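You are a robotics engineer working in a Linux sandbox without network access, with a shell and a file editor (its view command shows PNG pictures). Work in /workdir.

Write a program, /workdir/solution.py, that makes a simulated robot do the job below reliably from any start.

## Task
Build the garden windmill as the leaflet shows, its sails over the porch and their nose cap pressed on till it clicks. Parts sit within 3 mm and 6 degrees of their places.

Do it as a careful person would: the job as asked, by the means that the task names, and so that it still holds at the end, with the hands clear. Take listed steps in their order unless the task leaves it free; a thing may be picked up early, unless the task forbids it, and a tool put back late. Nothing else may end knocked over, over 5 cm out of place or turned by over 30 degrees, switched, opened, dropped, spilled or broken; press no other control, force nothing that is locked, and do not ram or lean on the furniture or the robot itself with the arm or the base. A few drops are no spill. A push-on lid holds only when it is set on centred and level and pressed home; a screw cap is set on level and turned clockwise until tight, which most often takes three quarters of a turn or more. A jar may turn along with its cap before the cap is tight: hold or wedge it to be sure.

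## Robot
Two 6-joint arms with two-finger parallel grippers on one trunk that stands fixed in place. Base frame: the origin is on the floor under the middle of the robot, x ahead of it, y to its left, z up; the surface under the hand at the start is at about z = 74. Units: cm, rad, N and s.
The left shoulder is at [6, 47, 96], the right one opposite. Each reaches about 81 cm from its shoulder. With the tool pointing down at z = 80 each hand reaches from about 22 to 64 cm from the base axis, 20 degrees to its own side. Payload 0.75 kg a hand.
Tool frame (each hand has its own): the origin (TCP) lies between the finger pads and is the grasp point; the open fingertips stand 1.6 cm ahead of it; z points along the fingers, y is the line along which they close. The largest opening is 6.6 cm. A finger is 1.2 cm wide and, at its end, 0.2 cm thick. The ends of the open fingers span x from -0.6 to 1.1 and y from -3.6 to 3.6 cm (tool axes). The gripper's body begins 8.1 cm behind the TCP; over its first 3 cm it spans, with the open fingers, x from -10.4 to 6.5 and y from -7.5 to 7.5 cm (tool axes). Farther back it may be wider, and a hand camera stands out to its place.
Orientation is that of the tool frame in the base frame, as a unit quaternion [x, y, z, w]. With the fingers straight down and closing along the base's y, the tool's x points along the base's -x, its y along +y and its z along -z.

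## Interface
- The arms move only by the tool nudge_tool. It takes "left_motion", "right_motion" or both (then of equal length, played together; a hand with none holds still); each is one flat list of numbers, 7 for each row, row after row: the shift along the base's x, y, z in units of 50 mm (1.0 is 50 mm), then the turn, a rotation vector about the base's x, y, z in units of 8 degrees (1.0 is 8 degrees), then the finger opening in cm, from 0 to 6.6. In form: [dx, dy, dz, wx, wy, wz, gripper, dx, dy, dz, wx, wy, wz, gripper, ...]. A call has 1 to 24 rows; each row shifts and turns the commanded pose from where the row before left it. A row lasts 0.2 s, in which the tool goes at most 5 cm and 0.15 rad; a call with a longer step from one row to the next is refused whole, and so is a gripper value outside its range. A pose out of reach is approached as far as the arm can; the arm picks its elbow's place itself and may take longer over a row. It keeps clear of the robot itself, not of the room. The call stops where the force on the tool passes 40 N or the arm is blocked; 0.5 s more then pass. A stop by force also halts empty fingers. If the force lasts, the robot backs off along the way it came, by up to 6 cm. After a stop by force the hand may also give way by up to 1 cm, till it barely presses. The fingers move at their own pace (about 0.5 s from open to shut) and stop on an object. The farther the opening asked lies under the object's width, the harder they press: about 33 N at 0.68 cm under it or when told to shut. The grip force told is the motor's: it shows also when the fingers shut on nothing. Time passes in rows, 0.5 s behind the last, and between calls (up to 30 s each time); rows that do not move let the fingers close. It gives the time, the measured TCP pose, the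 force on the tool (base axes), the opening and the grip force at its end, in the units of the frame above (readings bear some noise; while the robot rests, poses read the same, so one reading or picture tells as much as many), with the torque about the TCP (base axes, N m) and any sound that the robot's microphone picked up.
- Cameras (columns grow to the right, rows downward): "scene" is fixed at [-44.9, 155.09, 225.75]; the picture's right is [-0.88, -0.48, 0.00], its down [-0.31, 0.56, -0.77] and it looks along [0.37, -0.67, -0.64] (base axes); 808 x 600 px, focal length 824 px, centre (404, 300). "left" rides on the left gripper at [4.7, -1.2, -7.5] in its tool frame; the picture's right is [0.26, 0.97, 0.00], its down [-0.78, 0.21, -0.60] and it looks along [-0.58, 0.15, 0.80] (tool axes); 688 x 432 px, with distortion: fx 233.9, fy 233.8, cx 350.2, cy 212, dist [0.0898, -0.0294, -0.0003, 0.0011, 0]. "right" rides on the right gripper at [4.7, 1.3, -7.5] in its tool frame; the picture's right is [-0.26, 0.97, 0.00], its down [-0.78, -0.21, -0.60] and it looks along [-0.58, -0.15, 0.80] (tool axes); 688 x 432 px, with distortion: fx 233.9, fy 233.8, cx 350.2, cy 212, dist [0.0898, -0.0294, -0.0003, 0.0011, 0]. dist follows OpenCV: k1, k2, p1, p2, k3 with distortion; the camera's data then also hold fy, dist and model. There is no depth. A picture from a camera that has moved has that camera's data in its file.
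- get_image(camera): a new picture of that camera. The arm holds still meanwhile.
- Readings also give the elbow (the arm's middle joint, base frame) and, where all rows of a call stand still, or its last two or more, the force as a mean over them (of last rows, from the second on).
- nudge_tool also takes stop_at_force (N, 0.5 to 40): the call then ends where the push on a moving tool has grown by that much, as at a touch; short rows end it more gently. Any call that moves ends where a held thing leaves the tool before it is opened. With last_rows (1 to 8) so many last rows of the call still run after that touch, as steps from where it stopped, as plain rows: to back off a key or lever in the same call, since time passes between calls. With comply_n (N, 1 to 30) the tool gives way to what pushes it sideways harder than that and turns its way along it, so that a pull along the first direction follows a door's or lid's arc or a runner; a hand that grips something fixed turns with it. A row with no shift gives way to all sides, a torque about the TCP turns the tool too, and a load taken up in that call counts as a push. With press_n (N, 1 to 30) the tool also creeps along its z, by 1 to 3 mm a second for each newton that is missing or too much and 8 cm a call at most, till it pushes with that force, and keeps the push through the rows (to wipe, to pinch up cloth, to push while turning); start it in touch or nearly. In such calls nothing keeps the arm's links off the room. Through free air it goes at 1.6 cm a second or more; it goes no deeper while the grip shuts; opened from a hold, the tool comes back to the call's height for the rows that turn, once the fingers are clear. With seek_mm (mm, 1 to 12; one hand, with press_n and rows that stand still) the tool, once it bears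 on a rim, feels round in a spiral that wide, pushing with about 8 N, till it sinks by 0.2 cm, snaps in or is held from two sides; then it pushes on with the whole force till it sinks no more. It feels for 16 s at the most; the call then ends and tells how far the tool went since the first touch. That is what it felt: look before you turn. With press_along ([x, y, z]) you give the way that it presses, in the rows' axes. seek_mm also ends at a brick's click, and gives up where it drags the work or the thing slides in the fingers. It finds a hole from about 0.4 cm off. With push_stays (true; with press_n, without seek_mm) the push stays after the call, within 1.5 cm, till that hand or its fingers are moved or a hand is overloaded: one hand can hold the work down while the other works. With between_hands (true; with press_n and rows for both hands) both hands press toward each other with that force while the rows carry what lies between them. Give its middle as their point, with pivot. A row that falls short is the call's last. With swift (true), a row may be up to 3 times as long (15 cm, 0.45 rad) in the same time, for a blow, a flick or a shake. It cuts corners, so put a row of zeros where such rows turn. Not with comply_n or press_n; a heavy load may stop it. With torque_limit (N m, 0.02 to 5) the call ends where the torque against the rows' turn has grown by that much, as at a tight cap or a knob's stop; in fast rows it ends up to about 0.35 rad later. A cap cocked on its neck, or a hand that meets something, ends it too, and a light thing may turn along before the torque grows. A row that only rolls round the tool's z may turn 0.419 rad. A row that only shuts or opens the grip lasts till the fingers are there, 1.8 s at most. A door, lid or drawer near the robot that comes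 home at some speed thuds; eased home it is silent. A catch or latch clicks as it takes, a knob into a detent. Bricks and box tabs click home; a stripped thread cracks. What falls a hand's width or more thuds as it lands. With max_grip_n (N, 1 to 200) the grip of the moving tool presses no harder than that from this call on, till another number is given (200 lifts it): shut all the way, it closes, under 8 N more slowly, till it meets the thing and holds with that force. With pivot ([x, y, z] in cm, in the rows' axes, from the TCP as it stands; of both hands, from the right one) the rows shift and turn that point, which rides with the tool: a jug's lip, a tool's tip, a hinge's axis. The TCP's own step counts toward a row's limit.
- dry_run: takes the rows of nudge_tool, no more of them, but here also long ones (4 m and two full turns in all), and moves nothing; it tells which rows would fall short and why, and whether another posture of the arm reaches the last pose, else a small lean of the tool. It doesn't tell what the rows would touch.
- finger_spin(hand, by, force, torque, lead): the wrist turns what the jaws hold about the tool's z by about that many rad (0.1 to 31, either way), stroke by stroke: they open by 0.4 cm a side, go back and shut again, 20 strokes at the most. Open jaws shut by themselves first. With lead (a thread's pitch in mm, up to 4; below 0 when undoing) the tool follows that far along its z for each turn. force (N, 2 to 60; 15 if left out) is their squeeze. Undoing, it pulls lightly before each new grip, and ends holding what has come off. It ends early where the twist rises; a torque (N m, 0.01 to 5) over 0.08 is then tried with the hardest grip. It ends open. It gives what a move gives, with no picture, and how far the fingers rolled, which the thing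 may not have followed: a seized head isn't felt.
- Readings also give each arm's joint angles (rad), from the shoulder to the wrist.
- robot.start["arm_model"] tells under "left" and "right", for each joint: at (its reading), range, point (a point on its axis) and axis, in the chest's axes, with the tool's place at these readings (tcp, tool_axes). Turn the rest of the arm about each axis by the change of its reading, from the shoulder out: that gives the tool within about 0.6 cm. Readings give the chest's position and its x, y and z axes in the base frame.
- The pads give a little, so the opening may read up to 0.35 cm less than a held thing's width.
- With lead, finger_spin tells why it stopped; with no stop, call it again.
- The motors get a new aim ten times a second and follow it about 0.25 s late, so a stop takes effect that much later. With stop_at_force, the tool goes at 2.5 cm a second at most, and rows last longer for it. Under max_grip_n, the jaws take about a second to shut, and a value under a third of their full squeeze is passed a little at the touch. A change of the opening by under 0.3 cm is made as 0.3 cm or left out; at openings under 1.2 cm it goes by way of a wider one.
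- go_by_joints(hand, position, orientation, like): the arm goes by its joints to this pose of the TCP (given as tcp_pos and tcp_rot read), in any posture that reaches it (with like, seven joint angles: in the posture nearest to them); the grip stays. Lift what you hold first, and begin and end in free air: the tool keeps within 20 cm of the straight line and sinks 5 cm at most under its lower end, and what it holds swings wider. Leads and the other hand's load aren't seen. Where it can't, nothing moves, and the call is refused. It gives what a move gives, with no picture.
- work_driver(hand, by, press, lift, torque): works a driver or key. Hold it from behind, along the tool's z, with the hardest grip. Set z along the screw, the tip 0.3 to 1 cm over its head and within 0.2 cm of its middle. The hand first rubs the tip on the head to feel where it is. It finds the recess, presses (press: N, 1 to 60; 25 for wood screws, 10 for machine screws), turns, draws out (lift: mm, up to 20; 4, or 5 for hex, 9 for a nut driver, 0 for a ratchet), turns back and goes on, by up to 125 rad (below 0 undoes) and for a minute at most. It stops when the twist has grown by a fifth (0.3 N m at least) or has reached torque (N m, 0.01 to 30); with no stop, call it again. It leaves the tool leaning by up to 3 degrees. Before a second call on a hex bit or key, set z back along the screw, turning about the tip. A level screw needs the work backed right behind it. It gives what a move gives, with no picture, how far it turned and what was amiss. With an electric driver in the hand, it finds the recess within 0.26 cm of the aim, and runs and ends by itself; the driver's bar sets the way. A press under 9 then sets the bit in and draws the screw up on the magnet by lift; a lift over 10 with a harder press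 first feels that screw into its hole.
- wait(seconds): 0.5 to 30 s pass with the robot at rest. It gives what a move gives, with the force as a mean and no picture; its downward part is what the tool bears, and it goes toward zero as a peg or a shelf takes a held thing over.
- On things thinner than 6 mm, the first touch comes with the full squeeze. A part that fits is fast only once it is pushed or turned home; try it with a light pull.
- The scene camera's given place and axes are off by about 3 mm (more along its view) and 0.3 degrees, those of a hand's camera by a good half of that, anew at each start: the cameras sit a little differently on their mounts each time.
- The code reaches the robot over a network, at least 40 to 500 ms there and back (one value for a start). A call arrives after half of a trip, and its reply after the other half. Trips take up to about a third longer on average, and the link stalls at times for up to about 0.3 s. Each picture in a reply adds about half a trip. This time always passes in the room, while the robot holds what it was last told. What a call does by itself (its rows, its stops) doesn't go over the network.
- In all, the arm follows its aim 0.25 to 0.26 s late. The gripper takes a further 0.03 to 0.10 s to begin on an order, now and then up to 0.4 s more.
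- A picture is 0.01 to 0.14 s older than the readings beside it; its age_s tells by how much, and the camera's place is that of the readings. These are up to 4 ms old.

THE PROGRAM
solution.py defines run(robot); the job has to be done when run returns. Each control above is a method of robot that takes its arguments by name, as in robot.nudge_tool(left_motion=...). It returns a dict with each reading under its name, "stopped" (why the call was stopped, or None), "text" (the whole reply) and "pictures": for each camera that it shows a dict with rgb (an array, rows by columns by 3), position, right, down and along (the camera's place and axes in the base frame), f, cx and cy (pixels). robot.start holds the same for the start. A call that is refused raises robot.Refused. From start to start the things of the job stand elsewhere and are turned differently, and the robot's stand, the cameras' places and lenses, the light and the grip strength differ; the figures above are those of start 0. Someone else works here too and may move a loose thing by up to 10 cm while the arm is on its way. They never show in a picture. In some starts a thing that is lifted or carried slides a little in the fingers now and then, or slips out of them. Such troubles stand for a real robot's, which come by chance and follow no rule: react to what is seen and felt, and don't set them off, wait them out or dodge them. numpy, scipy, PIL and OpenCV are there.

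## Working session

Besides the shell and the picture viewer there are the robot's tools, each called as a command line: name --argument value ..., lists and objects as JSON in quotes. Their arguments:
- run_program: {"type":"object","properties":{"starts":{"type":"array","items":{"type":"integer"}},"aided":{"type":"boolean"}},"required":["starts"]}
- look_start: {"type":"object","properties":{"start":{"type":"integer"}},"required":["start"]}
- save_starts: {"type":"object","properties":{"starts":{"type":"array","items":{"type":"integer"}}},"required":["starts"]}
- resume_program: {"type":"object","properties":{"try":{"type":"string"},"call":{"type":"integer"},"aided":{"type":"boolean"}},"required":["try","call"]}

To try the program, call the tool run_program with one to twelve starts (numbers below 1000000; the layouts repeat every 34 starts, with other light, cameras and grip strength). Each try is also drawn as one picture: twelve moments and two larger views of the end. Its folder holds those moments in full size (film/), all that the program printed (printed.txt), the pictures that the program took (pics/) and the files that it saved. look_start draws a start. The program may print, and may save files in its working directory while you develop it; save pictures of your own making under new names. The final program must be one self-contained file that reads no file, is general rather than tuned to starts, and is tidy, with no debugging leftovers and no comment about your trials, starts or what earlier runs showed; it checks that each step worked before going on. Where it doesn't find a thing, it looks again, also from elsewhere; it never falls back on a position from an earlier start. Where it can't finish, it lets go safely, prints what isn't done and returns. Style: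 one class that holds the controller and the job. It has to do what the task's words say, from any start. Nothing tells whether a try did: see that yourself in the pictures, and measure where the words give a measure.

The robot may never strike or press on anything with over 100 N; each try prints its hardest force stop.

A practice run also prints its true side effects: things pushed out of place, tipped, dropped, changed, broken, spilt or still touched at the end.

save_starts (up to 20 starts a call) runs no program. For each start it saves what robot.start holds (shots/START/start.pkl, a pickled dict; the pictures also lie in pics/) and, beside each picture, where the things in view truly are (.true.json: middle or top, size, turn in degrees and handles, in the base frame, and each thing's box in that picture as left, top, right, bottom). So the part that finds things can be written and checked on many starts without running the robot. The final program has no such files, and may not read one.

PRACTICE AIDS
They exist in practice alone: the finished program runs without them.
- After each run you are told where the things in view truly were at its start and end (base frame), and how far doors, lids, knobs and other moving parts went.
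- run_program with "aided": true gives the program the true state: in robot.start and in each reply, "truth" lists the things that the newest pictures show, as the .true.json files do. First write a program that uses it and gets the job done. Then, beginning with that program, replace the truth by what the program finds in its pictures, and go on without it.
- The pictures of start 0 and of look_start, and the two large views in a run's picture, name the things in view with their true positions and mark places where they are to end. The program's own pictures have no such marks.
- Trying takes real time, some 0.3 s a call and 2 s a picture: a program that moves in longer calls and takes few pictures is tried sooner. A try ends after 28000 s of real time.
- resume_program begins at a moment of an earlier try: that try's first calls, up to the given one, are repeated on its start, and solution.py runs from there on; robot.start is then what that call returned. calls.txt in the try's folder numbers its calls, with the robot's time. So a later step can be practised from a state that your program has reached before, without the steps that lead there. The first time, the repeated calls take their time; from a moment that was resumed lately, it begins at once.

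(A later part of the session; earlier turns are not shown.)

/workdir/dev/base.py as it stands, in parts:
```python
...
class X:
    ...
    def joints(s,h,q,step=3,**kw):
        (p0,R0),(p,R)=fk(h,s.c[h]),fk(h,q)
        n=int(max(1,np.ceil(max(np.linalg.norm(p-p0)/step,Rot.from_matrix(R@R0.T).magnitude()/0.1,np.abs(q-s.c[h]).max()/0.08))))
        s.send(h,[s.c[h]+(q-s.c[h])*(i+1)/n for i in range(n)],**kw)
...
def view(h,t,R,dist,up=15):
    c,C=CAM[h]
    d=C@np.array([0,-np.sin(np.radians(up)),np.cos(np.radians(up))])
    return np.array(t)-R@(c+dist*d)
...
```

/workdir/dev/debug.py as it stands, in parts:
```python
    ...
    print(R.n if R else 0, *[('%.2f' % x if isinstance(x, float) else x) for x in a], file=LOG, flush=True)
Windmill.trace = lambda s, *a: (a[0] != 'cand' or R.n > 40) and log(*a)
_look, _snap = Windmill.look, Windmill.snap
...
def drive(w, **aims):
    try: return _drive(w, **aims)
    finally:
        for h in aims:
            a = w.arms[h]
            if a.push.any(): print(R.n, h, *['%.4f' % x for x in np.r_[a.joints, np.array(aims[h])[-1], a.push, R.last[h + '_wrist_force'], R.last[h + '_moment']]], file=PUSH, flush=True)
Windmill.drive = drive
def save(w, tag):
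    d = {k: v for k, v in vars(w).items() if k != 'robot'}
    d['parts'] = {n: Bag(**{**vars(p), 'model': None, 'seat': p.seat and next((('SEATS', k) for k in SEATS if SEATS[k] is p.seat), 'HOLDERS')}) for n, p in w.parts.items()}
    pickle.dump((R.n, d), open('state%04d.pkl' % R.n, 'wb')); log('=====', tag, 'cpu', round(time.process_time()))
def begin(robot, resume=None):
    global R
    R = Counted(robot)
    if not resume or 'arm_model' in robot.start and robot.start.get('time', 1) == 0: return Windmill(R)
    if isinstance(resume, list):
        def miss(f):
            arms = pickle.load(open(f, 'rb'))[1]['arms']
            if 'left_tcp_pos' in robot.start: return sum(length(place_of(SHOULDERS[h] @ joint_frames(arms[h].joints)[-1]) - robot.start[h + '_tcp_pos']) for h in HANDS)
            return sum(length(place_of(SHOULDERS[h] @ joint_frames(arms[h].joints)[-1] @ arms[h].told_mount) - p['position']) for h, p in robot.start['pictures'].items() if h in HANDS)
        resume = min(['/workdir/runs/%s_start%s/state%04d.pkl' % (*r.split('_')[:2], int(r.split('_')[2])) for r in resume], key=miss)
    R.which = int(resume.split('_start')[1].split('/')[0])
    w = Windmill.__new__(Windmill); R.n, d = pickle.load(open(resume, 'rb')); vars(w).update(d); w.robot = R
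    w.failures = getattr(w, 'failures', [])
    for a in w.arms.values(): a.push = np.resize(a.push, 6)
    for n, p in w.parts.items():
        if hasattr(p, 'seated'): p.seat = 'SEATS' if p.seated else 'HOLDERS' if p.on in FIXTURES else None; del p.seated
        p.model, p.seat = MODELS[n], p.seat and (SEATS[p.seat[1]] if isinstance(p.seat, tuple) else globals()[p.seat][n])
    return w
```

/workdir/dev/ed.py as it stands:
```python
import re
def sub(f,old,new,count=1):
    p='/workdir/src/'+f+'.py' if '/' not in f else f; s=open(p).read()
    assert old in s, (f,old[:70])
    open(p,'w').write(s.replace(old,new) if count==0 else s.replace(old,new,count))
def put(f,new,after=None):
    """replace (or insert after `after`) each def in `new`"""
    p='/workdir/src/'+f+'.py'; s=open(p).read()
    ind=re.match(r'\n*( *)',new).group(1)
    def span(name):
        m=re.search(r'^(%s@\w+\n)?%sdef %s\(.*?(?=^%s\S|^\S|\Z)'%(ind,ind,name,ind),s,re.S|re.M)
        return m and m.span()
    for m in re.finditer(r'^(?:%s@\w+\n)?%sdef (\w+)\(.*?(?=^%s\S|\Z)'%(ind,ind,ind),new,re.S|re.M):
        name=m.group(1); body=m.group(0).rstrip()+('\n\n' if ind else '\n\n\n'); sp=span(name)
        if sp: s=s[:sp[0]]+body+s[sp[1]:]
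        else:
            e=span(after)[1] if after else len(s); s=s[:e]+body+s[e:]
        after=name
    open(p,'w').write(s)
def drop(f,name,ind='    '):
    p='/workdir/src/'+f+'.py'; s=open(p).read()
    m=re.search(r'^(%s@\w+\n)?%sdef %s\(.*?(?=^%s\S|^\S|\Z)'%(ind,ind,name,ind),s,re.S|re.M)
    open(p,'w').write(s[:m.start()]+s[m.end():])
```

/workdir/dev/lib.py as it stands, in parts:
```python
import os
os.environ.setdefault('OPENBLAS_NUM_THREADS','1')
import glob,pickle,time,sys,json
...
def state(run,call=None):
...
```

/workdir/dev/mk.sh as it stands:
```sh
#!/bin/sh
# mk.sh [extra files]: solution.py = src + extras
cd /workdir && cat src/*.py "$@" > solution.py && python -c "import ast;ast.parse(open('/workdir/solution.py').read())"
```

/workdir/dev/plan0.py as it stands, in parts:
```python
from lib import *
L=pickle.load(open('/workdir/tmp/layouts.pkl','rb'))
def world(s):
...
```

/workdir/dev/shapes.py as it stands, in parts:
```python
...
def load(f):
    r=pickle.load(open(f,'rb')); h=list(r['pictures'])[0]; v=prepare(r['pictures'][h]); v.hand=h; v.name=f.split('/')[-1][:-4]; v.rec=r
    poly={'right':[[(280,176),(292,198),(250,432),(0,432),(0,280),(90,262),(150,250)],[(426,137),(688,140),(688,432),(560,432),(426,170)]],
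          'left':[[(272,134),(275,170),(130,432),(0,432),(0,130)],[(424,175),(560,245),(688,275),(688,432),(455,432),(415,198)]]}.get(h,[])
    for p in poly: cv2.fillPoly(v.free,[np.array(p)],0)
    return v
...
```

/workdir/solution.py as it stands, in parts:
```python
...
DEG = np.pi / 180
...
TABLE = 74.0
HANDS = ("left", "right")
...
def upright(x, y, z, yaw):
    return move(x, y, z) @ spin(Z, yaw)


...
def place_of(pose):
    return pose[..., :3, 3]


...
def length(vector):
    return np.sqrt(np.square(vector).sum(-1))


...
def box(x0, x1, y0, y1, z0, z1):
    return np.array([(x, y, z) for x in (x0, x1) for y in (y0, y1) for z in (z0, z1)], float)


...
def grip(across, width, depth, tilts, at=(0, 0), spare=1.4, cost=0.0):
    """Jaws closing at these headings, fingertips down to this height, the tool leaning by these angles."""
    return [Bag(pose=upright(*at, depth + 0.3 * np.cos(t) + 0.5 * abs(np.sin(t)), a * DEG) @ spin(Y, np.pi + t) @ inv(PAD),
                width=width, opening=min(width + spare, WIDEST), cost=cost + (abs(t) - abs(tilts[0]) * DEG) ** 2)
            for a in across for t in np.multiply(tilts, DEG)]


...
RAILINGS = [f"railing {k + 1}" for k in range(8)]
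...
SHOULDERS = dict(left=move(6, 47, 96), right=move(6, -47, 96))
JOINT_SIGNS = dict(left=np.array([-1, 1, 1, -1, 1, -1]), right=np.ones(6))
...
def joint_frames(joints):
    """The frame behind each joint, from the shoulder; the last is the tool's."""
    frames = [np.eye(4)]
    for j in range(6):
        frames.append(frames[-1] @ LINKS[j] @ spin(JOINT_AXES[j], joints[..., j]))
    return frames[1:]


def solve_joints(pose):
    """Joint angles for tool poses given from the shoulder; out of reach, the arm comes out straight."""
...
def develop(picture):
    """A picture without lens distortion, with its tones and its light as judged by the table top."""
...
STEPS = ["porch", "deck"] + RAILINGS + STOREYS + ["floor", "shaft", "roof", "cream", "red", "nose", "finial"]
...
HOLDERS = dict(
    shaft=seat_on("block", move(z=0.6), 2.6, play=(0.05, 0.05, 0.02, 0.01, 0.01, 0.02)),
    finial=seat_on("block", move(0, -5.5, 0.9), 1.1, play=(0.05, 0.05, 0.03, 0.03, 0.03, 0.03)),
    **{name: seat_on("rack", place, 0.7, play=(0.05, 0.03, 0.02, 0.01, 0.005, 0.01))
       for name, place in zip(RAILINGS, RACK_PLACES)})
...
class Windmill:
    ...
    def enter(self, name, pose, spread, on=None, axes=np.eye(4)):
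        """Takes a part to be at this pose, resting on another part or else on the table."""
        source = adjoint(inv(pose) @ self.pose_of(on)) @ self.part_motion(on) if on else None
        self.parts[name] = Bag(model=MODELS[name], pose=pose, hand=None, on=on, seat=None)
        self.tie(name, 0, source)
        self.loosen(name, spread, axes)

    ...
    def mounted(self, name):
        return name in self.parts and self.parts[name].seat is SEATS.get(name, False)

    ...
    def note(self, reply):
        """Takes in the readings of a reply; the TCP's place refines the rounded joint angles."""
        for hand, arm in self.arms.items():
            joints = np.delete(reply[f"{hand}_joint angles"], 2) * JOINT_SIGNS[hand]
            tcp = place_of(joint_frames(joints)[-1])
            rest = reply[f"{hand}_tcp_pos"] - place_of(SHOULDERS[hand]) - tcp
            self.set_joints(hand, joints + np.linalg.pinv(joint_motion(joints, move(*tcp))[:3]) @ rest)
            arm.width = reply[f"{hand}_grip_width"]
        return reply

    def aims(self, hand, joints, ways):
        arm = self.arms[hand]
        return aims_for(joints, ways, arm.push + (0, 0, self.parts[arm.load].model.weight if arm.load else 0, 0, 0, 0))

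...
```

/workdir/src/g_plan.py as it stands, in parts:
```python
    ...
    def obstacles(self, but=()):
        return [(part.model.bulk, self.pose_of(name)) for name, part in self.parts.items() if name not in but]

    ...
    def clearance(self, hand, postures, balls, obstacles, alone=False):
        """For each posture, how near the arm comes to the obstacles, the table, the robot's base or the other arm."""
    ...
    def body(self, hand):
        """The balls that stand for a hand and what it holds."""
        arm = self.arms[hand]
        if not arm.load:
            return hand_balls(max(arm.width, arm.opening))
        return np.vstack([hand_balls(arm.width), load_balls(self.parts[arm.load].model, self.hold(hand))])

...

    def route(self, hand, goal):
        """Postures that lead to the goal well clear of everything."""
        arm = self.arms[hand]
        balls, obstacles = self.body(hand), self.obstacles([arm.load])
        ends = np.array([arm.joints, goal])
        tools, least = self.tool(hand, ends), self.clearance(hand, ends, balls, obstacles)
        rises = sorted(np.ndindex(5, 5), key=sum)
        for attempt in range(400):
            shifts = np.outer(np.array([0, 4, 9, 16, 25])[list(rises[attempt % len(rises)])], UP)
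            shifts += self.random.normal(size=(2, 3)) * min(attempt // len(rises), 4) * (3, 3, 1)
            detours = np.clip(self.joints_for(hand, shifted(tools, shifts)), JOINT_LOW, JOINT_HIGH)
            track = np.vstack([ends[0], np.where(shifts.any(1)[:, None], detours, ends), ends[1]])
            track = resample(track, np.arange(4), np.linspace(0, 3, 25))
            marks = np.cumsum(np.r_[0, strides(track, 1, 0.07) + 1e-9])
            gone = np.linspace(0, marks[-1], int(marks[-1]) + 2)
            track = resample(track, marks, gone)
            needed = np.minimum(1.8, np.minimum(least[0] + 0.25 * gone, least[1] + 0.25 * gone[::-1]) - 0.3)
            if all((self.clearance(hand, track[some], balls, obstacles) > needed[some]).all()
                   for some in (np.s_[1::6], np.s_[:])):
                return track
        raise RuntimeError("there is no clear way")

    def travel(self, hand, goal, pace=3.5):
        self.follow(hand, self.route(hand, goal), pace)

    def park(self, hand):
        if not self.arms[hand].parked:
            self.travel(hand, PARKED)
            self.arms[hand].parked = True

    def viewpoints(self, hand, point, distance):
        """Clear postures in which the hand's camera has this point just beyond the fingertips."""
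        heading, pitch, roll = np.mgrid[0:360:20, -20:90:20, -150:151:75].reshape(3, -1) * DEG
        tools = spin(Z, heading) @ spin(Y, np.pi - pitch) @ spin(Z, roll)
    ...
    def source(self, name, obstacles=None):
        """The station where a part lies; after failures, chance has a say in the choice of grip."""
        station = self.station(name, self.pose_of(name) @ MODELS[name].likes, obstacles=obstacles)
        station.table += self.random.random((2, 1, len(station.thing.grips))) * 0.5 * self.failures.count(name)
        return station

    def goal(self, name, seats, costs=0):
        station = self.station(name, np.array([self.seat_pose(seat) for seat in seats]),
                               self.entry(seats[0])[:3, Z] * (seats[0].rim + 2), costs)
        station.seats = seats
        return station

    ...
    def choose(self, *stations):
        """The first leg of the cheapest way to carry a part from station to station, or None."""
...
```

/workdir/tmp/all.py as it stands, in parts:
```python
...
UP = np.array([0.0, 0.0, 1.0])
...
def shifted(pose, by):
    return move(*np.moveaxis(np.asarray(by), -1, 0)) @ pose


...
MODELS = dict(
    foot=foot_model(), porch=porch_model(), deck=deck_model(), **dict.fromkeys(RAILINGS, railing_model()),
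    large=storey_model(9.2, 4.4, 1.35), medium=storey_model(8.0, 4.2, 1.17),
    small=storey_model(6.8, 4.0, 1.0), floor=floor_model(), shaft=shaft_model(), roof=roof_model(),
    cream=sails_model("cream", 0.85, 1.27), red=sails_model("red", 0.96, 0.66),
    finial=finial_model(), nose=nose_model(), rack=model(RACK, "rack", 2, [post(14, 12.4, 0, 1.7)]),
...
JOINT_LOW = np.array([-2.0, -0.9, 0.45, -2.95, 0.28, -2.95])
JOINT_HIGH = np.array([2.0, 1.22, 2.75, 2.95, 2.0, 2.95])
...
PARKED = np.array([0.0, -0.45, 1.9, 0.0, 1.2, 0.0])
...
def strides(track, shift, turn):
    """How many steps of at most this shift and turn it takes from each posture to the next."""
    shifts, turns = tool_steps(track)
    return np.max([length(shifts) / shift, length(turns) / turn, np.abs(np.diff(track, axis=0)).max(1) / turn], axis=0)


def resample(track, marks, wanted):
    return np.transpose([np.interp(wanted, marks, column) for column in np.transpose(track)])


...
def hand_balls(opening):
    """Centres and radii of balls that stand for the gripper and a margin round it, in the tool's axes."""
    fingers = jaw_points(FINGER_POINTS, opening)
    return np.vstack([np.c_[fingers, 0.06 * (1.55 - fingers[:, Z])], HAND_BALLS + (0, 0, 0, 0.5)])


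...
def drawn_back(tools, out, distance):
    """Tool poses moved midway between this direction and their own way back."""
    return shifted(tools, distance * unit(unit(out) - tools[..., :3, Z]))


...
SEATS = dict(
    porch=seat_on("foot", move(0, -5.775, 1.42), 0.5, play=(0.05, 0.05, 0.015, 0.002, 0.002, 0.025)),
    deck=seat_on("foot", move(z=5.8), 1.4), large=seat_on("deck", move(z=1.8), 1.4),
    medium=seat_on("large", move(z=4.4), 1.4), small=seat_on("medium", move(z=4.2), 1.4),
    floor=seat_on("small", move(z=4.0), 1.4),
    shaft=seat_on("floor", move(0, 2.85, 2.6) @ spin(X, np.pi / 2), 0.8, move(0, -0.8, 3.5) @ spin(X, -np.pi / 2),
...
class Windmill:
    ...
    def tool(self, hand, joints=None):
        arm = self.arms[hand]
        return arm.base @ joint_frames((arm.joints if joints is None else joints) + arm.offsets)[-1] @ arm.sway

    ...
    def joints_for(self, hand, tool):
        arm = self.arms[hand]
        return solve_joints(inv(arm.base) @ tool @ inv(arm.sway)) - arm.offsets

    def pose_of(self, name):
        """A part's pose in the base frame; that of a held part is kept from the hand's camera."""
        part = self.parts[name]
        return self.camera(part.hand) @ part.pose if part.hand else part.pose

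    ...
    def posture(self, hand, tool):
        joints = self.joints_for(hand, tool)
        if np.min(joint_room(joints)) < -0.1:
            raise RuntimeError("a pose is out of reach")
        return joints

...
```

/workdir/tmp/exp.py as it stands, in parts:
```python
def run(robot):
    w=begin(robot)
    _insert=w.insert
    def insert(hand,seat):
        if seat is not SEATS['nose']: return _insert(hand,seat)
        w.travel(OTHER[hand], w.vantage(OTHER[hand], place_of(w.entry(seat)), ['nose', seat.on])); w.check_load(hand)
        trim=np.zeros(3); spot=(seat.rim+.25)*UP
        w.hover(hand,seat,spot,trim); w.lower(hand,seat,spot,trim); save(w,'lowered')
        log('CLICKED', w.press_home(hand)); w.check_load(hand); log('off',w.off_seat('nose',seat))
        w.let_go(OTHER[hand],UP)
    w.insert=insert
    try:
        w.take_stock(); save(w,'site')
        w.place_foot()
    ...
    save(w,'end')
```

run_program --starts '[7,19,23,25,16,14]'

```text
start 7: the program crashed; ended at 34 s after 26 calls; force stops 0; side effects: none; picture: runs/034_start7/film.png
truly, at the start (base frame, cm): windmill foot middle [48.5, 3.7, 77.6], turned -75.0 degrees; porch middle [24.2, 0.1, 75.9], turned 155.0 degrees; stage deck middle [46.7, 28.3, 75.6], turned -4.0 degrees; white railing middle [23.5, 31.2, 76.6], turned -96.0 degrees; white railing middle [22.8, 24.2, 76.6], turned -96.0 degrees; white railing middle [26.9, 30.8, 76.6], turned -96.0 degrees; white railing middle [26.2, 23.8, 76.6], turned -96.0 degrees; white railing middle [30.3, 30.4, 76.6], turned -96.0 degrees; white railing middle [29.5, 23.4, 76.6], turned -96.0 degrees; white railing middle [33.7, 30.0, 76.6], turned -96.0 degrees; white railing middle [32.9, 23.1, 76.6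], turned -96.0 degrees; large thatched storey middle [58.3, 53.3, 76.9], turned -148.0 degrees; medium thatched storey middle [41.4, 44.1, 76.8], turned -83.0 degrees; small thatched storey middle [29.7, 48.0, 76.7], turned 121.0 degrees; green cap floor middle [33.7, -6.3, 75.3], turned -136.0 degrees; windshaft middle [34.1, -40.0, 80.0], turned -113.0 degrees
truly, at the end (base frame, cm): windmill foot middle [48.5, 3.7, 77.6], turned -75.0 degrees; porch middle [24.2, 0.1, 75.9], turned 155.0 degrees; stage deck middle [46.7, 28.3, 75.6], turned -4.0 degrees; white railing middle [23.5, 31.2, 76.6], turned -96.0 degrees; white railing middle [22.8, 24.2, 76.6], turned -96.0 degrees; white railing middle [26.9, 30.8, 76.6], turned -96.0 degrees; white railing middle [26.2, 23.8, 76.6], turned -96.0 degrees; white railing middle [30.3, 30.4, 76.6], turned -96.0 degrees; white railing middle [29.5, 23.4, 76.6], turned -96.0 degrees; white railing middle [33.7, 30.0, 76.6], turned -96.0 degrees; white railing middle [32.9, 23.1, 76.6], turned -96.0 degrees; large thatched storey middle [58.3, 53.3, 76.9], turned -148.0 degrees; medium thatched storey middle [41.4, 44.1, 76.8], turned -83.0 degrees; small thatched storey middle [29.7, 48.0, 76.7], turned 121.0 degrees; green cap floor middle [33.7, -6.3, 75.3], turned -136.0 degrees; windshaft middle [34.1, -40.0, 80.0], turned -113.0 degrees
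Traceback (most recent call last):
  File "solution.py", line 1902, in run
    save(w,'end')
    ~~~~^^^^^^^^^
  File "solution.py", line 1863, in save
    pickle.dump((R.n, d), open('state%04d.pkl' % R.n, 'wb')); log('=====', tag, 'cpu', round(time.process_time()))
    ~~~~~~~~~~~^^^^^^^^^^^^^^^^^^^^^^^^^^^^^^^^^^^^^^^^^^^^^
AttributeError: Can't get local object 'run.<locals>.insert'

start 19: the program crashed; ended at 35 s after 26 calls; force stops 0; side effects: none; picture: runs/034_start19/film.png
truly, at the start (base frame, cm): windmill foot middle [43.0, 8.5, 77.6], turned 62.0 degrees; porch middle [37.6, 26.8, 75.9], turned 110.0 degrees; stage deck middle [49.5, 31.0, 75.6], turned -76.0 degrees; white railing middle [22.1, 29.8, 76.6], turned -78.0 degrees; white railing middle [23.6, 23.0, 76.6], turned -78.0 degrees; white railing middle [25.5, 30.5, 76.6], turned -78.0 degrees; white railing middle [26.9, 23.7, 76.6], turned -78.0 degrees; white railing middle [28.8, 31.2, 76.6], turned -78.0 degrees; white railing middle [30.2, 24.4, 76.6], turned -78.0 degrees; white railing middle [32.1, 32.0, 76.6], turned -78.0 degrees; white railing middle [33.6, 25.1, 76.6], turned -78.0 degrees; large thatched storey middle [52.5, 48.6, 76.9], turned 57.0 degrees; medium thatched storey middle [35.3, 50.7, 76.8], turned 164.0 degrees; small thatched storey middle [22.7, 48.8, 76.7], turned -30.0 degrees; green cap floor middle [57.0, -33.5, 75.3], turned 88.0 degrees; windshaft middle [40.2, -26.9, 80.0], turned -100.0 degrees
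truly, at the end (base frame, cm): windmill foot middle [43.0, 8.5, 77.6], turned 62.0 degrees; porch middle [37.6, 26.8, 75.9], turned 110.0 degrees; stage deck middle [49.5, 31.0, 75.6], turned -76.0 degrees; white railing middle [22.1, 29.8, 76.6], turned -78.0 degrees; white railing middle [23.6, 23.0, 76.6], turned -78.0 degrees; white railing middle [25.5, 30.5, 76.6], turned -78.0 degrees; white railing middle [26.9, 23.7, 76.6], turned -78.0 degrees; white railing middle [28.8, 31.2, 76.6], turned -78.0 degrees; white railing middle [30.2, 24.4, 76.6], turned -78.0 degrees; white railing middle [32.1, 32.0, 76.6], turned -78.0 degrees; white railing middle [33.6, 25.1, 76.6], turned -78.0 degrees; large thatched storey middle [52.5, 48.6, 76.9], turned 57.0 degrees; medium thatched storey middle [35.3, 50.7, 76.8], turned 164.0 degrees; small thatched storey middle [22.7, 48.8, 76.7], turned -30.0 degrees; green cap floor middle [57.0, -33.5, 75.3], turned 88.0 degrees; windshaft middle [40.2, -26.9, 80.0], turned -100.0 degrees
Traceback (most recent call last):
  File "solution.py", line 1902, in run
    save(w,'end')
    ~~~~^^^^^^^^^
  File "solution.py", line 1863, in save
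    pickle.dump((R.n, d), open('state%04d.pkl' % R.n, 'wb')); log('=====', tag, 'cpu', round(time.process_time()))
    ~~~~~~~~~~~^^^^^^^^^^^^^^^^^^^^^^^^^^^^^^^^^^^^^^^^^^^^^
AttributeError: Can't get local object 'run.<locals>.insert'

start 23: the program crashed; ended at 26 s after 26 calls; force stops 0; side effects: none; picture: runs/034_start23/film.png
truly, at the start (base frame, cm): windmill foot middle [41.7, -1.7, 77.6], turned 160.0 degrees; porch middle [21.8, -25.7, 75.9], turned 11.0 degrees; stage deck middle [47.5, 23.6, 75.6], turned -90.0 degrees; white railing middle [24.4, 21.8, 76.6], turned -79.0 degrees; white railing middle [25.7, 14.9, 76.6], turned -79.0 degrees; white railing middle [27.8, 22.4, 76.6], turned -79.0 degrees; white railing middle [29.1, 15.5, 76.6], turned -79.0 degrees; white railing middle [31.1, 23.0, 76.6], turned -79.0 degrees; white railing middle [32.4, 16.1, 76.6], turned -79.0 degrees; white railing middle [34.5, 23.7, 76.6], turned -79.0 degrees; white railing middle [35.8, 16.8, 76.6], turned -79.0 degrees; large thatched storey middle [49.6, 46.0, 76.9], turned 27.0 degrees; medium thatched storey middle [32.8, 48.8, 76.8], turned 14.0 degrees; small thatched storey middle [27.7, 34.3, 76.7], turned 7.0 degrees; green cap floor middle [29.8, -17.1, 75.3], turned -82.0 degrees; windshaft middle [30.5, -39.9, 80.0], turned -77.0 degrees
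truly, at the end (base frame, cm): windmill foot middle [41.7, -1.7, 77.6], turned 160.0 degrees; porch middle [21.8, -25.7, 75.9], turned 11.0 degrees; stage deck middle [47.5, 23.6, 75.6], turned -90.0 degrees; white railing middle [24.4, 21.8, 76.6], turned -79.0 degrees; white railing middle [25.7, 14.9, 76.6], turned -79.0 degrees; white railing middle [27.8, 22.4, 76.6], turned -79.0 degrees; white railing middle [29.1, 15.5, 76.6], turned -79.0 degrees; white railing middle [31.1, 23.0, 76.6], turned -79.0 degrees; white railing middle [32.4, 16.1, 76.6], turned -79.0 degrees; white railing middle [34.5, 23.7, 76.6], turned -79.0 degrees; white railing middle [35.8, 16.8, 76.6], turned -79.0 degrees; large thatched storey middle [49.6, 46.0, 76.9], turned 27.0 degrees; medium thatched storey middle [32.8, 48.8, 76.8], turned 14.0 degrees; small thatched storey middle [27.7, 34.3, 76.7], turned 7.0 degrees; green cap floor middle [29.8, -17.1, 75.3], turned -82.0 degrees; windshaft middle [30.5, -39.9, 80.0], turned -77.0 degrees
Traceback (most recent call last):
  File "solution.py", line 1902, in run
    save(w,'end')
    ~~~~^^^^^^^^^
  File "solution.py", line 1863, in save
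    pickle.dump((R.n, d), open('state%04d.pkl' % R.n, 'wb')); log('=====', tag, 'cpu', round(time.process_time()))
    ~~~~~~~~~~~^^^^^^^^^^^^^^^^^^^^^^^^^^^^^^^^^^^^^^^^^^^^^
AttributeError: Can't get local object 'run.<locals>.insert'

start 25: the program crashed; ended at 28 s after 26 calls; force stops 0; side effects: none; picture: runs/034_start25/film.png
truly, at the start (base frame, cm): windmill foot middle [43.3, -5.7, 77.6], turned -90.0 degrees; porch middle [60.4, -5.6, 75.9], turned 91.0 degrees; stage deck middle [53.7, 22.4, 75.6], turned -72.0 degrees; white railing middle [29.9, 16.4, 76.6], turned -87.0 degrees; white railing middle [30.2, 9.4, 76.6], turned -87.0 degrees; white railing middle [33.3, 16.6, 76.6], turned -87.0 degrees; white railing middle [33.6, 9.6, 76.6], turned -87.0 degrees; white railing middle [36.7, 16.7, 76.6], turned -87.0 degrees; white railing middle [37.0, 9.7, 76.6], turned -87.0 degrees; white railing middle [40.1, 16.9, 76.6], turned -87.0 degrees; white railing middle [40.4, 9.9, 76.6], turned -87.0 degrees; large thatched storey middle [56.6, 42.6, 76.9], turned 102.0 degrees; medium thatched storey middle [44.6, 40.5, 76.8], turned 3.0 degrees; small thatched storey middle [30.1, 28.9, 76.7], turned -141.0 degrees; green cap floor middle [59.6, -44.2, 75.3], turned 22.0 degrees; windshaft middle [50.3, -42.8, 80.0], turned -80.0 degrees
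truly, at the end (base frame, cm): windmill foot middle [43.3, -5.7, 77.6], turned -90.0 degrees; porch middle [60.4, -5.6, 75.9], turned 91.0 degrees; stage deck middle [53.7, 22.4, 75.6], turned -72.0 degrees; white railing middle [29.9, 16.4, 76.6], turned -87.0 degrees; white railing middle [30.2, 9.4, 76.6], turned -87.0 degrees; white railing middle [33.3, 16.6, 76.6], turned -87.0 degrees; white railing middle [33.6, 9.6, 76.6], turned -87.0 degrees; white railing middle [36.7, 16.7, 76.6], turned -87.0 degrees; white railing middle [37.0, 9.7, 76.6], turned -87.0 degrees; white railing middle [40.1, 16.9, 76.6], turned -87.0 degrees; white railing middle [40.4, 9.9, 76.6], turned -87.0 degrees; large thatched storey middle [56.6, 42.6, 76.9], turned 102.0 degrees; medium thatched storey middle [44.6, 40.5, 76.8], turned 3.0 degrees; small thatched storey middle [30.1, 28.9, 76.7], turned -141.0 degrees; green cap floor middle [59.6, -44.2, 75.3], turned 22.0 degrees; windshaft middle [50.3, -42.8, 80.0], turned -80.0 degrees
Traceback (most recent call last):
  File "solution.py", line 1902, in run
    save(w,'end')
    ~~~~^^^^^^^^^
  File "solution.py", line 1863, in save
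    pickle.dump((R.n, d), open('state%04d.pkl' % R.n, 'wb')); log('=====', tag, 'cpu', round(time.process_time()))
    ~~~~~~~~~~~^^^^^^^^^^^^^^^^^^^^^^^^^^^^^^^^^^^^^^^^^^^^^
AttributeError: Can't get local object 'run.<locals>.insert'

start 16: the program crashed; ended at 31 s after 26 calls; force stops 0; side effects: none; picture: runs/034_start16/film.png
truly, at the start (base frame, cm): windmill foot middle [49.8, -6.5, 77.6], turned 172.0 degrees; porch middle [31.7, 3.0, 75.9], turned -151.0 degrees; stage deck middle [63.1, 11.9, 75.6], turned -109.0 degrees; white railing middle [35.5, 17.4, 76.6], turned -104.0 degrees; white railing middle [33.8, 10.6, 76.6], turned -104.0 degrees; white railing middle [38.8, 16.6, 76.6], turned -104.0 degrees; white railing middle [37.1, 9.8, 76.6], turned -104.0 degrees; white railing middle [42.1, 15.8, 76.6], turned -104.0 degrees; white railing middle [40.4, 9.0, 76.6], turned -104.0 degrees; white railing middle [45.4, 15.0, 76.6], turned -104.0 degrees; white railing middle [43.7, 8.2, 76.6], turned -104.0 degrees; large thatched storey middle [74.3, 35.0, 76.9], turned -66.0 degrees; medium thatched storey middle [50.6, 35.9, 76.8], turned 3.0 degrees; small thatched storey middle [39.0, 30.4, 76.7], turned -100.0 degrees; green cap floor middle [34.1, -14.6, 75.3], turned -110.0 degrees; windshaft middle [31.8, -44.0, 80.0], turned -99.0 degrees
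truly, at the end (base frame, cm): windmill foot middle [49.8, -6.5, 77.6], turned 172.0 degrees; porch middle [31.7, 3.0, 75.9], turned -151.0 degrees; stage deck middle [63.1, 11.9, 75.6], turned -109.0 degrees; white railing middle [35.5, 17.4, 76.6], turned -104.0 degrees; white railing middle [33.8, 10.6, 76.6], turned -104.0 degrees; white railing middle [38.8, 16.6, 76.6], turned -104.0 degrees; white railing middle [37.1, 9.8, 76.6], turned -104.0 degrees; white railing middle [42.1, 15.8, 76.6], turned -104.0 degrees; white railing middle [40.4, 9.0, 76.6], turned -104.0 degrees; white railing middle [45.4, 15.0, 76.6], turned -104.0 degrees; white railing middle [43.7, 8.2, 76.6], turned -104.0 degrees; large thatched storey middle [74.3, 35.0, 76.9], turned -66.0 degrees; medium thatched storey middle [50.6, 35.9, 76.8], turned 3.0 degrees; small thatched storey middle [39.0, 30.4, 76.7], turned -100.0 degrees; green cap floor middle [34.1, -14.6, 75.3], turned -110.0 degrees; windshaft middle [31.8, -44.0, 80.0], turned -99.0 degrees
Traceback (most recent call last):
  File "solution.py", line 1902, in run
    save(w,'end')
    ~~~~^^^^^^^^^
  File "solution.py", line 1863, in save
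    pickle.dump((R.n, d), open('state%04d.pkl' % R.n, 'wb')); log('=====', tag, 'cpu', round(time.process_time()))
    ~~~~~~~~~~~^^^^^^^^^^^^^^^^^^^^^^^^^^^^^^^^^^^^^^^^^^^^^
AttributeError: Can't get local object 'run.<locals>.insert'

start 14: the program crashed; ended at 27 s after 26 calls; force stops 0; side effects: none; picture: runs/034_start14/film.png
truly, at the start (base frame, cm): windmill foot middle [52.0, -3.1, 77.6], turned -99.0 degrees; porch middle [51.0, 25.3, 75.9], turned -30.0 degrees; stage deck middle [64.7, 13.1, 75.6], turned -101.0 degrees; white railing middle [38.5, 20.9, 76.6], turned -106.0 degrees; white railing middle [36.6, 14.2, 76.6], turned -106.0 degrees; white railing middle [41.8, 20.0, 76.6], turned -106.0 degrees; white railing middle [39.8, 13.3, 76.6], turned -106.0 degrees; white railing middle [45.1, 19.0, 76.6], turned -106.0 degrees; white railing middle [43.1, 12.3, 76.6], turned -106.0 degrees; white railing middle [48.3, 18.0, 76.6], turned -106.0 degrees; white railing middle [46.4, 11.3, 76.6], turned -106.0 degrees; large thatched storey middle [74.9, 30.9, 76.9], turned -105.0 degrees; medium thatched storey middle [59.1, 32.9, 76.8], turned -72.0 degrees; small thatched storey middle [49.5, 42.2, 76.7], turned -96.0 degrees; green cap floor middle [34.7, -4.1, 75.3], turned -73.0 degrees; windshaft middle [34.8, -29.7, 80.0], turned -115.0 degrees
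truly, at the end (base frame, cm): windmill foot middle [52.0, -3.1, 77.6], turned -99.0 degrees; porch middle [51.0, 25.3, 75.9], turned -30.0 degrees; stage deck middle [64.7, 13.1, 75.6], turned -101.0 degrees; white railing middle [38.5, 20.9, 76.6], turned -106.0 degrees; white railing middle [41.8, 20.0, 76.6], turned -106.0 degrees; white railing middle [45.1, 19.0, 76.6], turned -106.0 degrees; white railing middle [43.1, 12.3, 76.6], turned -106.0 degrees; white railing middle [48.3, 18.0, 76.6], turned -106.0 degrees; white railing middle [46.4, 11.3, 76.6], turned -106.0 degrees; large thatched storey middle [74.9, 30.9, 76.9], turned -105.0 degrees; medium thatched storey middle [59.1, 32.9, 76.8], turned -72.0 degrees; small thatched storey middle [49.5, 42.2, 76.7], turned -96.0 degrees; green cap floor middle [34.7, -4.1, 75.3], turned -73.0 degrees; windshaft middle [34.8, -29.7, 80.0], turned -115.0 degrees; cap roof middle [29.1, -45.6, 76.0], turned 66.0 degrees; cream sail pair middle [45.5, -29.2, 74.6], turned -98.0 degrees
Traceback (most recent call last):
  File "solution.py", line 1902, in run
    save(w,'end')
    ~~~~^^^^^^^^^
  File "solution.py", line 1863, in save
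    pickle.dump((R.n, d), open('state%04d.pkl' % R.n, 'wb')); log('=====', tag, 'cpu', round(time.process_time()))
    ~~~~~~~~~~~^^^^^^^^^^^^^^^^^^^^^^^^^^^^^^^^^^^^^^^^^^^^^
AttributeError: Can't get local object 'run.<locals>.insert'
```

```bash
cd /workdir/dev && sed -i "s/if k != 'robot'}/if k != 'robot' and not callable(v)}/" debug.py && cat > mock.py <<'EOF'
"""mock.py LAYOUT... : runs solution.py's run() on a kinematic stand-in, no vision, no physics"""
import os; os.environ.setdefault('OPENBLAS_NUM_THREADS','1')
import sys,pickle,glob,time
L=pickle.load(open('/workdir/tmp/layouts.pkl','rb'))
def go(s):
    d='/workdir/runs/mock_start%d'%s; os.makedirs(d,exist_ok=True); os.chdir(d)
    for f in glob.glob('*'): os.remove(f)
    G={}; exec(compile(open('/workdir/solution.py').read(),'/workdir/solution.py','exec'),G); globals().update({k:v for k,v in G.items() if k not in('L','go')})
    W=G['Windmill']; start=pickle.load(open(f'/workdir/shots/{s}/start.pkl','rb')); box=Bag(grip=None,n=0)
    class Robot:
        class Refused(Exception): pass
        def __init__(r):
            r.start=start; r.q={h:np.delete(start['arm_model'][h]['at'],2)*JOINT_SIGNS[h] for h in HANDS}; r.aim=dict(r.q); r.w=dict.fromkeys(HANDS,6.6)
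        def to(r,h,aim):
            r.aim[h]=aim
            for _ in range(4): q=r.q[h]; r.q[h]=np.clip(q,aim-(box.w.aims(h,q,1)-q),aim-(box.w.aims(h,q,-1)-q))
        def reply(r):
            box.n+=1; o=dict(stopped=None,text='click' if length(box.w.arms['left'].push[:3])>15 else 'time')
            for h in HANDS: o.update({h+'_joint angles':np.insert(r.q[h]*JOINT_SIGNS[h],2,0),h+'_tcp_pos':place_of(SHOULDERS[h]@joint_frames(r.q[h])[-1]),h+'_grip_width':r.w[h],h+'_wrist_force':[0]*3,h+'_moment':[0]*3})
            return o
        def nudge_tool(r,**k):
            for h in HANDS:
                rows=np.reshape(k.get(h+'_motion',[]),(-1,7)); assert len(rows)<=24
                for row in rows:
                    assert length(row[:3])<=1 and length(row[3:6])*8*DEG<=.15 and 0<=row[6]<=6.6,row
                    p=joint_frames(r.aim[h])[-1]; p[:3,3]+=row[:3]*5; p[:3,:3]=Rotation.from_rotvec(row[3:6]*8*DEG).as_matrix()@p[:3,:3]
                    r.to(h,solve_joints(p)); r.w[h]=row[6] or (r.w[h] if box.w.arms[h].load else box.grip.width-.1)
            return r.reply()
        def go_by_joints(r,hand,like,**k): r.to(hand,np.delete(like,2)*JOINT_SIGNS[hand]); return r.reply()
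        def wait(r,**k): return r.reply()
    def take_stock(w):
        box.w=w; P,w.outline=L[s]
        for n,(p,on) in P.items(): w.enter(n,p,[.05]*3+[.005]*3); w.parts[n].on=on
        if 'nose' not in P: w.enter('nose',upright(30,-30,TABLE,0),[.05]*6)
        for n in RAILINGS+['shaft']: w.parts[n].seat=HOLDERS[n]
        for h in HANDS: w.arms[h].view=develop(start['pictures'][h]); w.arms[h].view.hand=h
    def look(w,hand,**k): box.n+=1; G['R'].n+=1; return Bag(found=list(w.parts),fits={})
    reach=W.reach_for
    def reach_for(w,name,hand,grip,*a): box.grip=grip; return reach(w,name,hand,grip,*a)
    W.take_stock,W.look,W.reach_for=take_stock,look,reach_for
    t=time.time(); G['run'](Robot()); text=open('log.txt').read()
    print(s,'calls',box.n,'%.0fs'%(time.time()-t),'carries',text.count(' plan '),'slides',text.count(' slide '),'missing',[n for n in STEPS if not box.w.mounted(n)][-4:],[l[:200] for l in text.split('\n') if 'FAIL' in l or 'TROUBLE' in l or 'Error' in l][:4],flush=True)
for s in sys.argv[1:]: go(int(s))
EOF
cd /workdir; dev/mk.sh dev/debug.py tmp/exp.py; (python dev/mock.py 7 19 23 &  python dev/mock.py 25 16 14; wait)
```

```text
25 calls 425 28s carries 11 slides 9 missing ['railing 5', 'railing 6', 'railing 7', 'railing 8'] []
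7 calls 393 37s carries 11 slides 5 missing ['railing 6', 'railing 7', 'railing 8', 'finial'] ['393 FAIL there is no clear way                                 ~~~~~^^^^^^^^^^^^^^^^^^^^^', '    raise RuntimeError("there is no clear way")', 'RuntimeError: there is no clear way']
19 calls 454 37s carries 12 slides 11 missing ['railing 5', 'railing 6', 'railing 7', 'railing 8'] []
16 calls 482 79s carries 12 slides 16 missing ['railing 5', 'railing 6', 'railing 7', 'railing 8'] []
23 calls 349 68s carries 10 slides 20 missing ['railing 7', 'railing 8', 'nose', 'finial'] ['349 FAIL there is no clear way                                 ~~~~~^^^^^^^^^^^^^^^^^^^^^', '    raise RuntimeError("there is no clear way")', 'RuntimeError: there is no clear way']
14 calls 468 50s carries 12 slides 17 missing ['railing 5', 'railing 6', 'railing 7', 'railing 8'] []
```

```bash
cd /workdir; for s in 7 23; do tail -18 runs/mock_start$s/log.txt | cut -c1-160; done; cd dev; cat > /tmp/t.py <<'EOF'
import sys; sys.path.insert(0,'/workdir/dev')
from lib import *
for r in ('mock_7','mock_23'):
    w=state(r)
    for h in HANDS:
        a=w.arms[h]; print(h,a.load,a.joints,place_of(w.tool(h)),w.clearance(h,a.joints[None],w.body(h),w.obstacles([a.load])),w.clearance(h,a.joints[None],w.body(h),w.obstacles([a.load]),True))
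EOF
python /tmp/t.py
```

```text
381 press 0.00 0.00 [0. 0. 0.] [0. 0. 0.] [ 0. -0.  0.] [ 0. -0. -0.]
381 CLICKED True
383 off [-0.02 -0.01 -0.09 -0.    0.    0.  ]
392 left nose True [ 0.  0. -0.  0.  0.  0.]
392 ===== finial cpu 34
392 plan finial to roof left 0.38 1.40 -0.34
393 FAIL there is no clear way                                 ~~~~~^^^^^^^^^^^^^^^^^^^^^
  File "/workdir/solution.py", line 1593, in reach_for
    self.travel(hand, self.posture(hand, drawn_back(self.pose_of(name) @ grip.pose, UP, STAND_OFF)))
    ~~~~~~~~~~~^^^^^^^^^^^^^^^^^^^^^^^^^^^^^^^^^^^^^^^^^^^^^^^^^^^^^^^^^^^^^^^^^^^^^^^^^^^^^^^^^^^^^
  File "/workdir/solution.py", line 1366, in travel
    self.follow(hand, self.route(hand, goal), pace)
                      ~~~~~~~~~~^^^^^^^^^^^^
  File "/workdir/solution.py", line 1363, in route
    raise RuntimeError("there is no clear way")
RuntimeError: there is no clear way

393 ===== end cpu 36
336 lower [-0.    0.    0.35 -0.    0.    0.  ] [0. 0. 0.]
339 lower [-0.   0.   0.1 -0.   0.   0. ] [0. 0. 0.]
342 lower [-0.    0.   -0.15 -0.    0.    0.  ] [0. 0. 0.]
348 left red True [ 0.  0.  0. -0.  0.  0.]
348 ===== nose cpu 137
348 plan nose to shaft right 0.11 2.00 -0.17
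349 FAIL there is no clear way                                 ~~~~~^^^^^^^^^^^^^^^^^^^^^
  File "/workdir/solution.py", line 1593, in reach_for
    self.travel(hand, self.posture(hand, drawn_back(self.pose_of(name) @ grip.pose, UP, STAND_OFF)))
    ~~~~~~~~~~~^^^^^^^^^^^^^^^^^^^^^^^^^^^^^^^^^^^^^^^^^^^^^^^^^^^^^^^^^^^^^^^^^^^^^^^^^^^^^^^^^^^^^
  File "/workdir/solution.py", line 1366, in travel
    self.follow(hand, self.route(hand, goal), pace)
                      ~~~~~~~~~~^^^^^^^^^^^^
  File "/workdir/solution.py", line 1363, in route
    raise RuntimeError("there is no clear way")
RuntimeError: there is no clear way

349 ===== end cpu 139
left None [-0.65  0.49  1.07 -0.34  1.48 -1.86] [ 43.05  10.83 101.24] [1.27] [1.27]
right None [ 0.   -0.45  1.9  -0.    1.2   0.  ] [ 37.5  -47.   111.59] [3.] [3.]
left None [ 0.   -0.45  1.9  -0.    1.2   0.  ] [ 37.51  46.99 111.6 ] [3.] [3.]
right None [0.42 0.44 2.06 1.91 1.33 0.59] [ 38.92 -12.37  96.4 ] [2.41] [2.41]
```

```bash
cd /workdir/dev && python - <<'EOF'
from ed import *
put('g_plan','''
    def route(self, hand, goal):
        """Postures that lead to the goal well clear of everything; ways grow from both ends till two of them meet."""
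        arm = self.arms[hand]
        balls, obstacles, ends = self.body(hand), self.obstacles([arm.load]), np.array([arm.joints, goal])
        places, least = place_of(self.tool(hand, ends)), self.clearance(hand, ends, balls, obstacles)

        def clear(start, end):
            track = np.linspace(start, end, int(strides(np.linspace(start, end, 9), 1, 0.07).sum()) + 2)
            away = np.maximum(length(place_of(self.tool(hand, track))[:, None] - places), length(track[:, None] - ends) / 0.1)
            needed = np.minimum(1.8, (least + 0.25 * away - 0.3).min(1))
            return all((self.clearance(hand, track[some], balls, obstacles) > needed[some]).all()
                       for some in (np.s_[::-6], np.s_[:]))

        ways = [[end[None]] for end in ends]
        for attempt in range(600):
            ours, theirs = ways[attempt % 2], ways[1 - attempt % 2]
            way, daring = ours[self.random.integers(len(ours)) * (attempt > 8)], min(attempt // 9, 3)
            if attempt:
                tool, (rise, back, fold) = self.tool(hand, way[-1]), self.random.random(3)
                shift = UP * (16 * rise ** 2 if daring else 2.5 * attempt + 1)
                shift += daring * (self.random.normal(size=3) * (2, 2, 1) - 4 * back * tool[:3, Z])
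                stop = np.clip(self.joints_for(hand, shifted(tool, shift)), JOINT_LOW, JOINT_HIGH)
                way = np.vstack([way, stop + (PARKED - stop) * fold ** 4 * (daring > 0)])
                if not clear(*way[-2:]):
                    continue
                ours.append(way)
            for other in sorted(theirs, key=lambda other: length(other[-1] - way[-1]))[:5]:
                if clear(way[-1], other[-1]):
                    stops = np.vstack([way, other[::-1]])
                    return resample(stops, np.arange(len(stops)), np.arange(8 * len(stops) - 7) / 8)
        raise RuntimeError("there is no clear way")
''')
EOF
cd /workdir; dev/mk.sh dev/debug.py tmp/exp.py; (python dev/mock.py 7  &  python dev/mock.py 23; wait)
```

```text
7 calls 286 33s carries 9 slides 5 missing ['railing 8', 'red', 'nose', 'finial'] ['286 FAIL a pose is out of reach ,*a)', '    raise RuntimeError("a pose is out of reach")', 'RuntimeError: a pose is out of reach']
23 calls 242 64s carries 8 slides 20 missing ['cream', 'red', 'nose', 'finial'] ['242 FAIL a pose is out of reach ,*a)', '    raise RuntimeError("a pose is out of reach")', 'RuntimeError: a pose is out of reach']
```

```bash
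cd /workdir/dev && python - <<'EOF'
from ed import *
sub('g_plan','stops = np.vstack([way, other[::-1]])','stops = np.vstack([way, other[::-1]])[::-1 if attempt % 2 else 1]')
EOF
cd /workdir; dev/mk.sh dev/debug.py tmp/exp.py; (python dev/mock.py 7 19 &  python dev/mock.py 23; wait)
```

```text
7 calls 419 35s carries 11 slides 5 missing ['railing 5', 'railing 6', 'railing 7', 'railing 8'] []
23 calls 349 70s carries 10 slides 20 missing ['railing 7', 'railing 8', 'nose', 'finial'] ['349 FAIL there is no clear way                                 ~~~~~^^^^^^^^^^^^^^^^^^^^^', '    raise RuntimeError("there is no clear way")', 'RuntimeError: there is no clear way']
19 calls 460 38s carries 12 slides 11 missing ['railing 5', 'railing 6', 'railing 7', 'railing 8'] []
```

```bash
cd /workdir/dev; cat > /tmp/t.py <<'EOF'
import sys; sys.path.insert(0,'/workdir/dev')
from lib import *
w=state('mock_23'); print({n:place_of(w.pose_of(n)) for n in ('foot','nose','red','finial')})
p=w.choose(w.source('nose'),w.goal('nose',[SEATS['nose']])); h=p.hand
for d in (0,1.4,3.5,5,7,10):
    q=w.posture(h,drawn_back(w.pose_of('nose')@MODELS['nose'].likes[p.start]@p.grip.pose,UP,d)); print(d,q,w.clearance(h,q[None],hand_balls(6.6),w.obstacles()),w.clearance(h,q[None],hand_balls(3.4),w.obstacles()))
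EOF
python /tmp/t.py
```

```text
{'foot': array([38.89, -1.26, 74.  ]), 'nose': array([20.73, -1.5 , 74.  ]), 'red': array([38.91, -7.21, 96.8 ]), 'finial': array([ 47.42, -22.91,  74.  ])}
0 [ 1.2   0.76  1.45  0.19  1.01 -2.11] [0.27] [0.29]
1.4 [ 1.19  0.74  1.44  0.18  1.04 -2.1 ] [0.39] [0.48]
3.5 [ 1.19  0.7   1.43  0.18  1.09 -2.1 ] [0.57] [0.59]
5 [ 1.19  0.67  1.42  0.17  1.12 -2.09] [0.6] [0.6]
7 [ 1.18  0.64  1.41  0.17  1.17 -2.09] [0.61] [0.61]
10 [ 1.18  0.6   1.37  0.17  1.25 -2.08] [0.62] [0.62]
```

```bash
cd /workdir/dev && python - <<'EOF'
from ed import *
sub('g_plan','(least + 0.25 * away - 0.3)','(least - 0.3 + away / (4 + attempt / 8))')
EOF
cd /workdir; dev/mk.sh dev/debug.py tmp/exp.py; (python dev/mock.py 25 &  python dev/mock.py 23; wait)
```

```text
25 calls 426 28s carries 11 slides 9 missing ['railing 5', 'railing 6', 'railing 7', 'railing 8'] []
23 calls 455 73s carries 11 slides 20 missing ['railing 5', 'railing 6', 'railing 7', 'railing 8'] []
```

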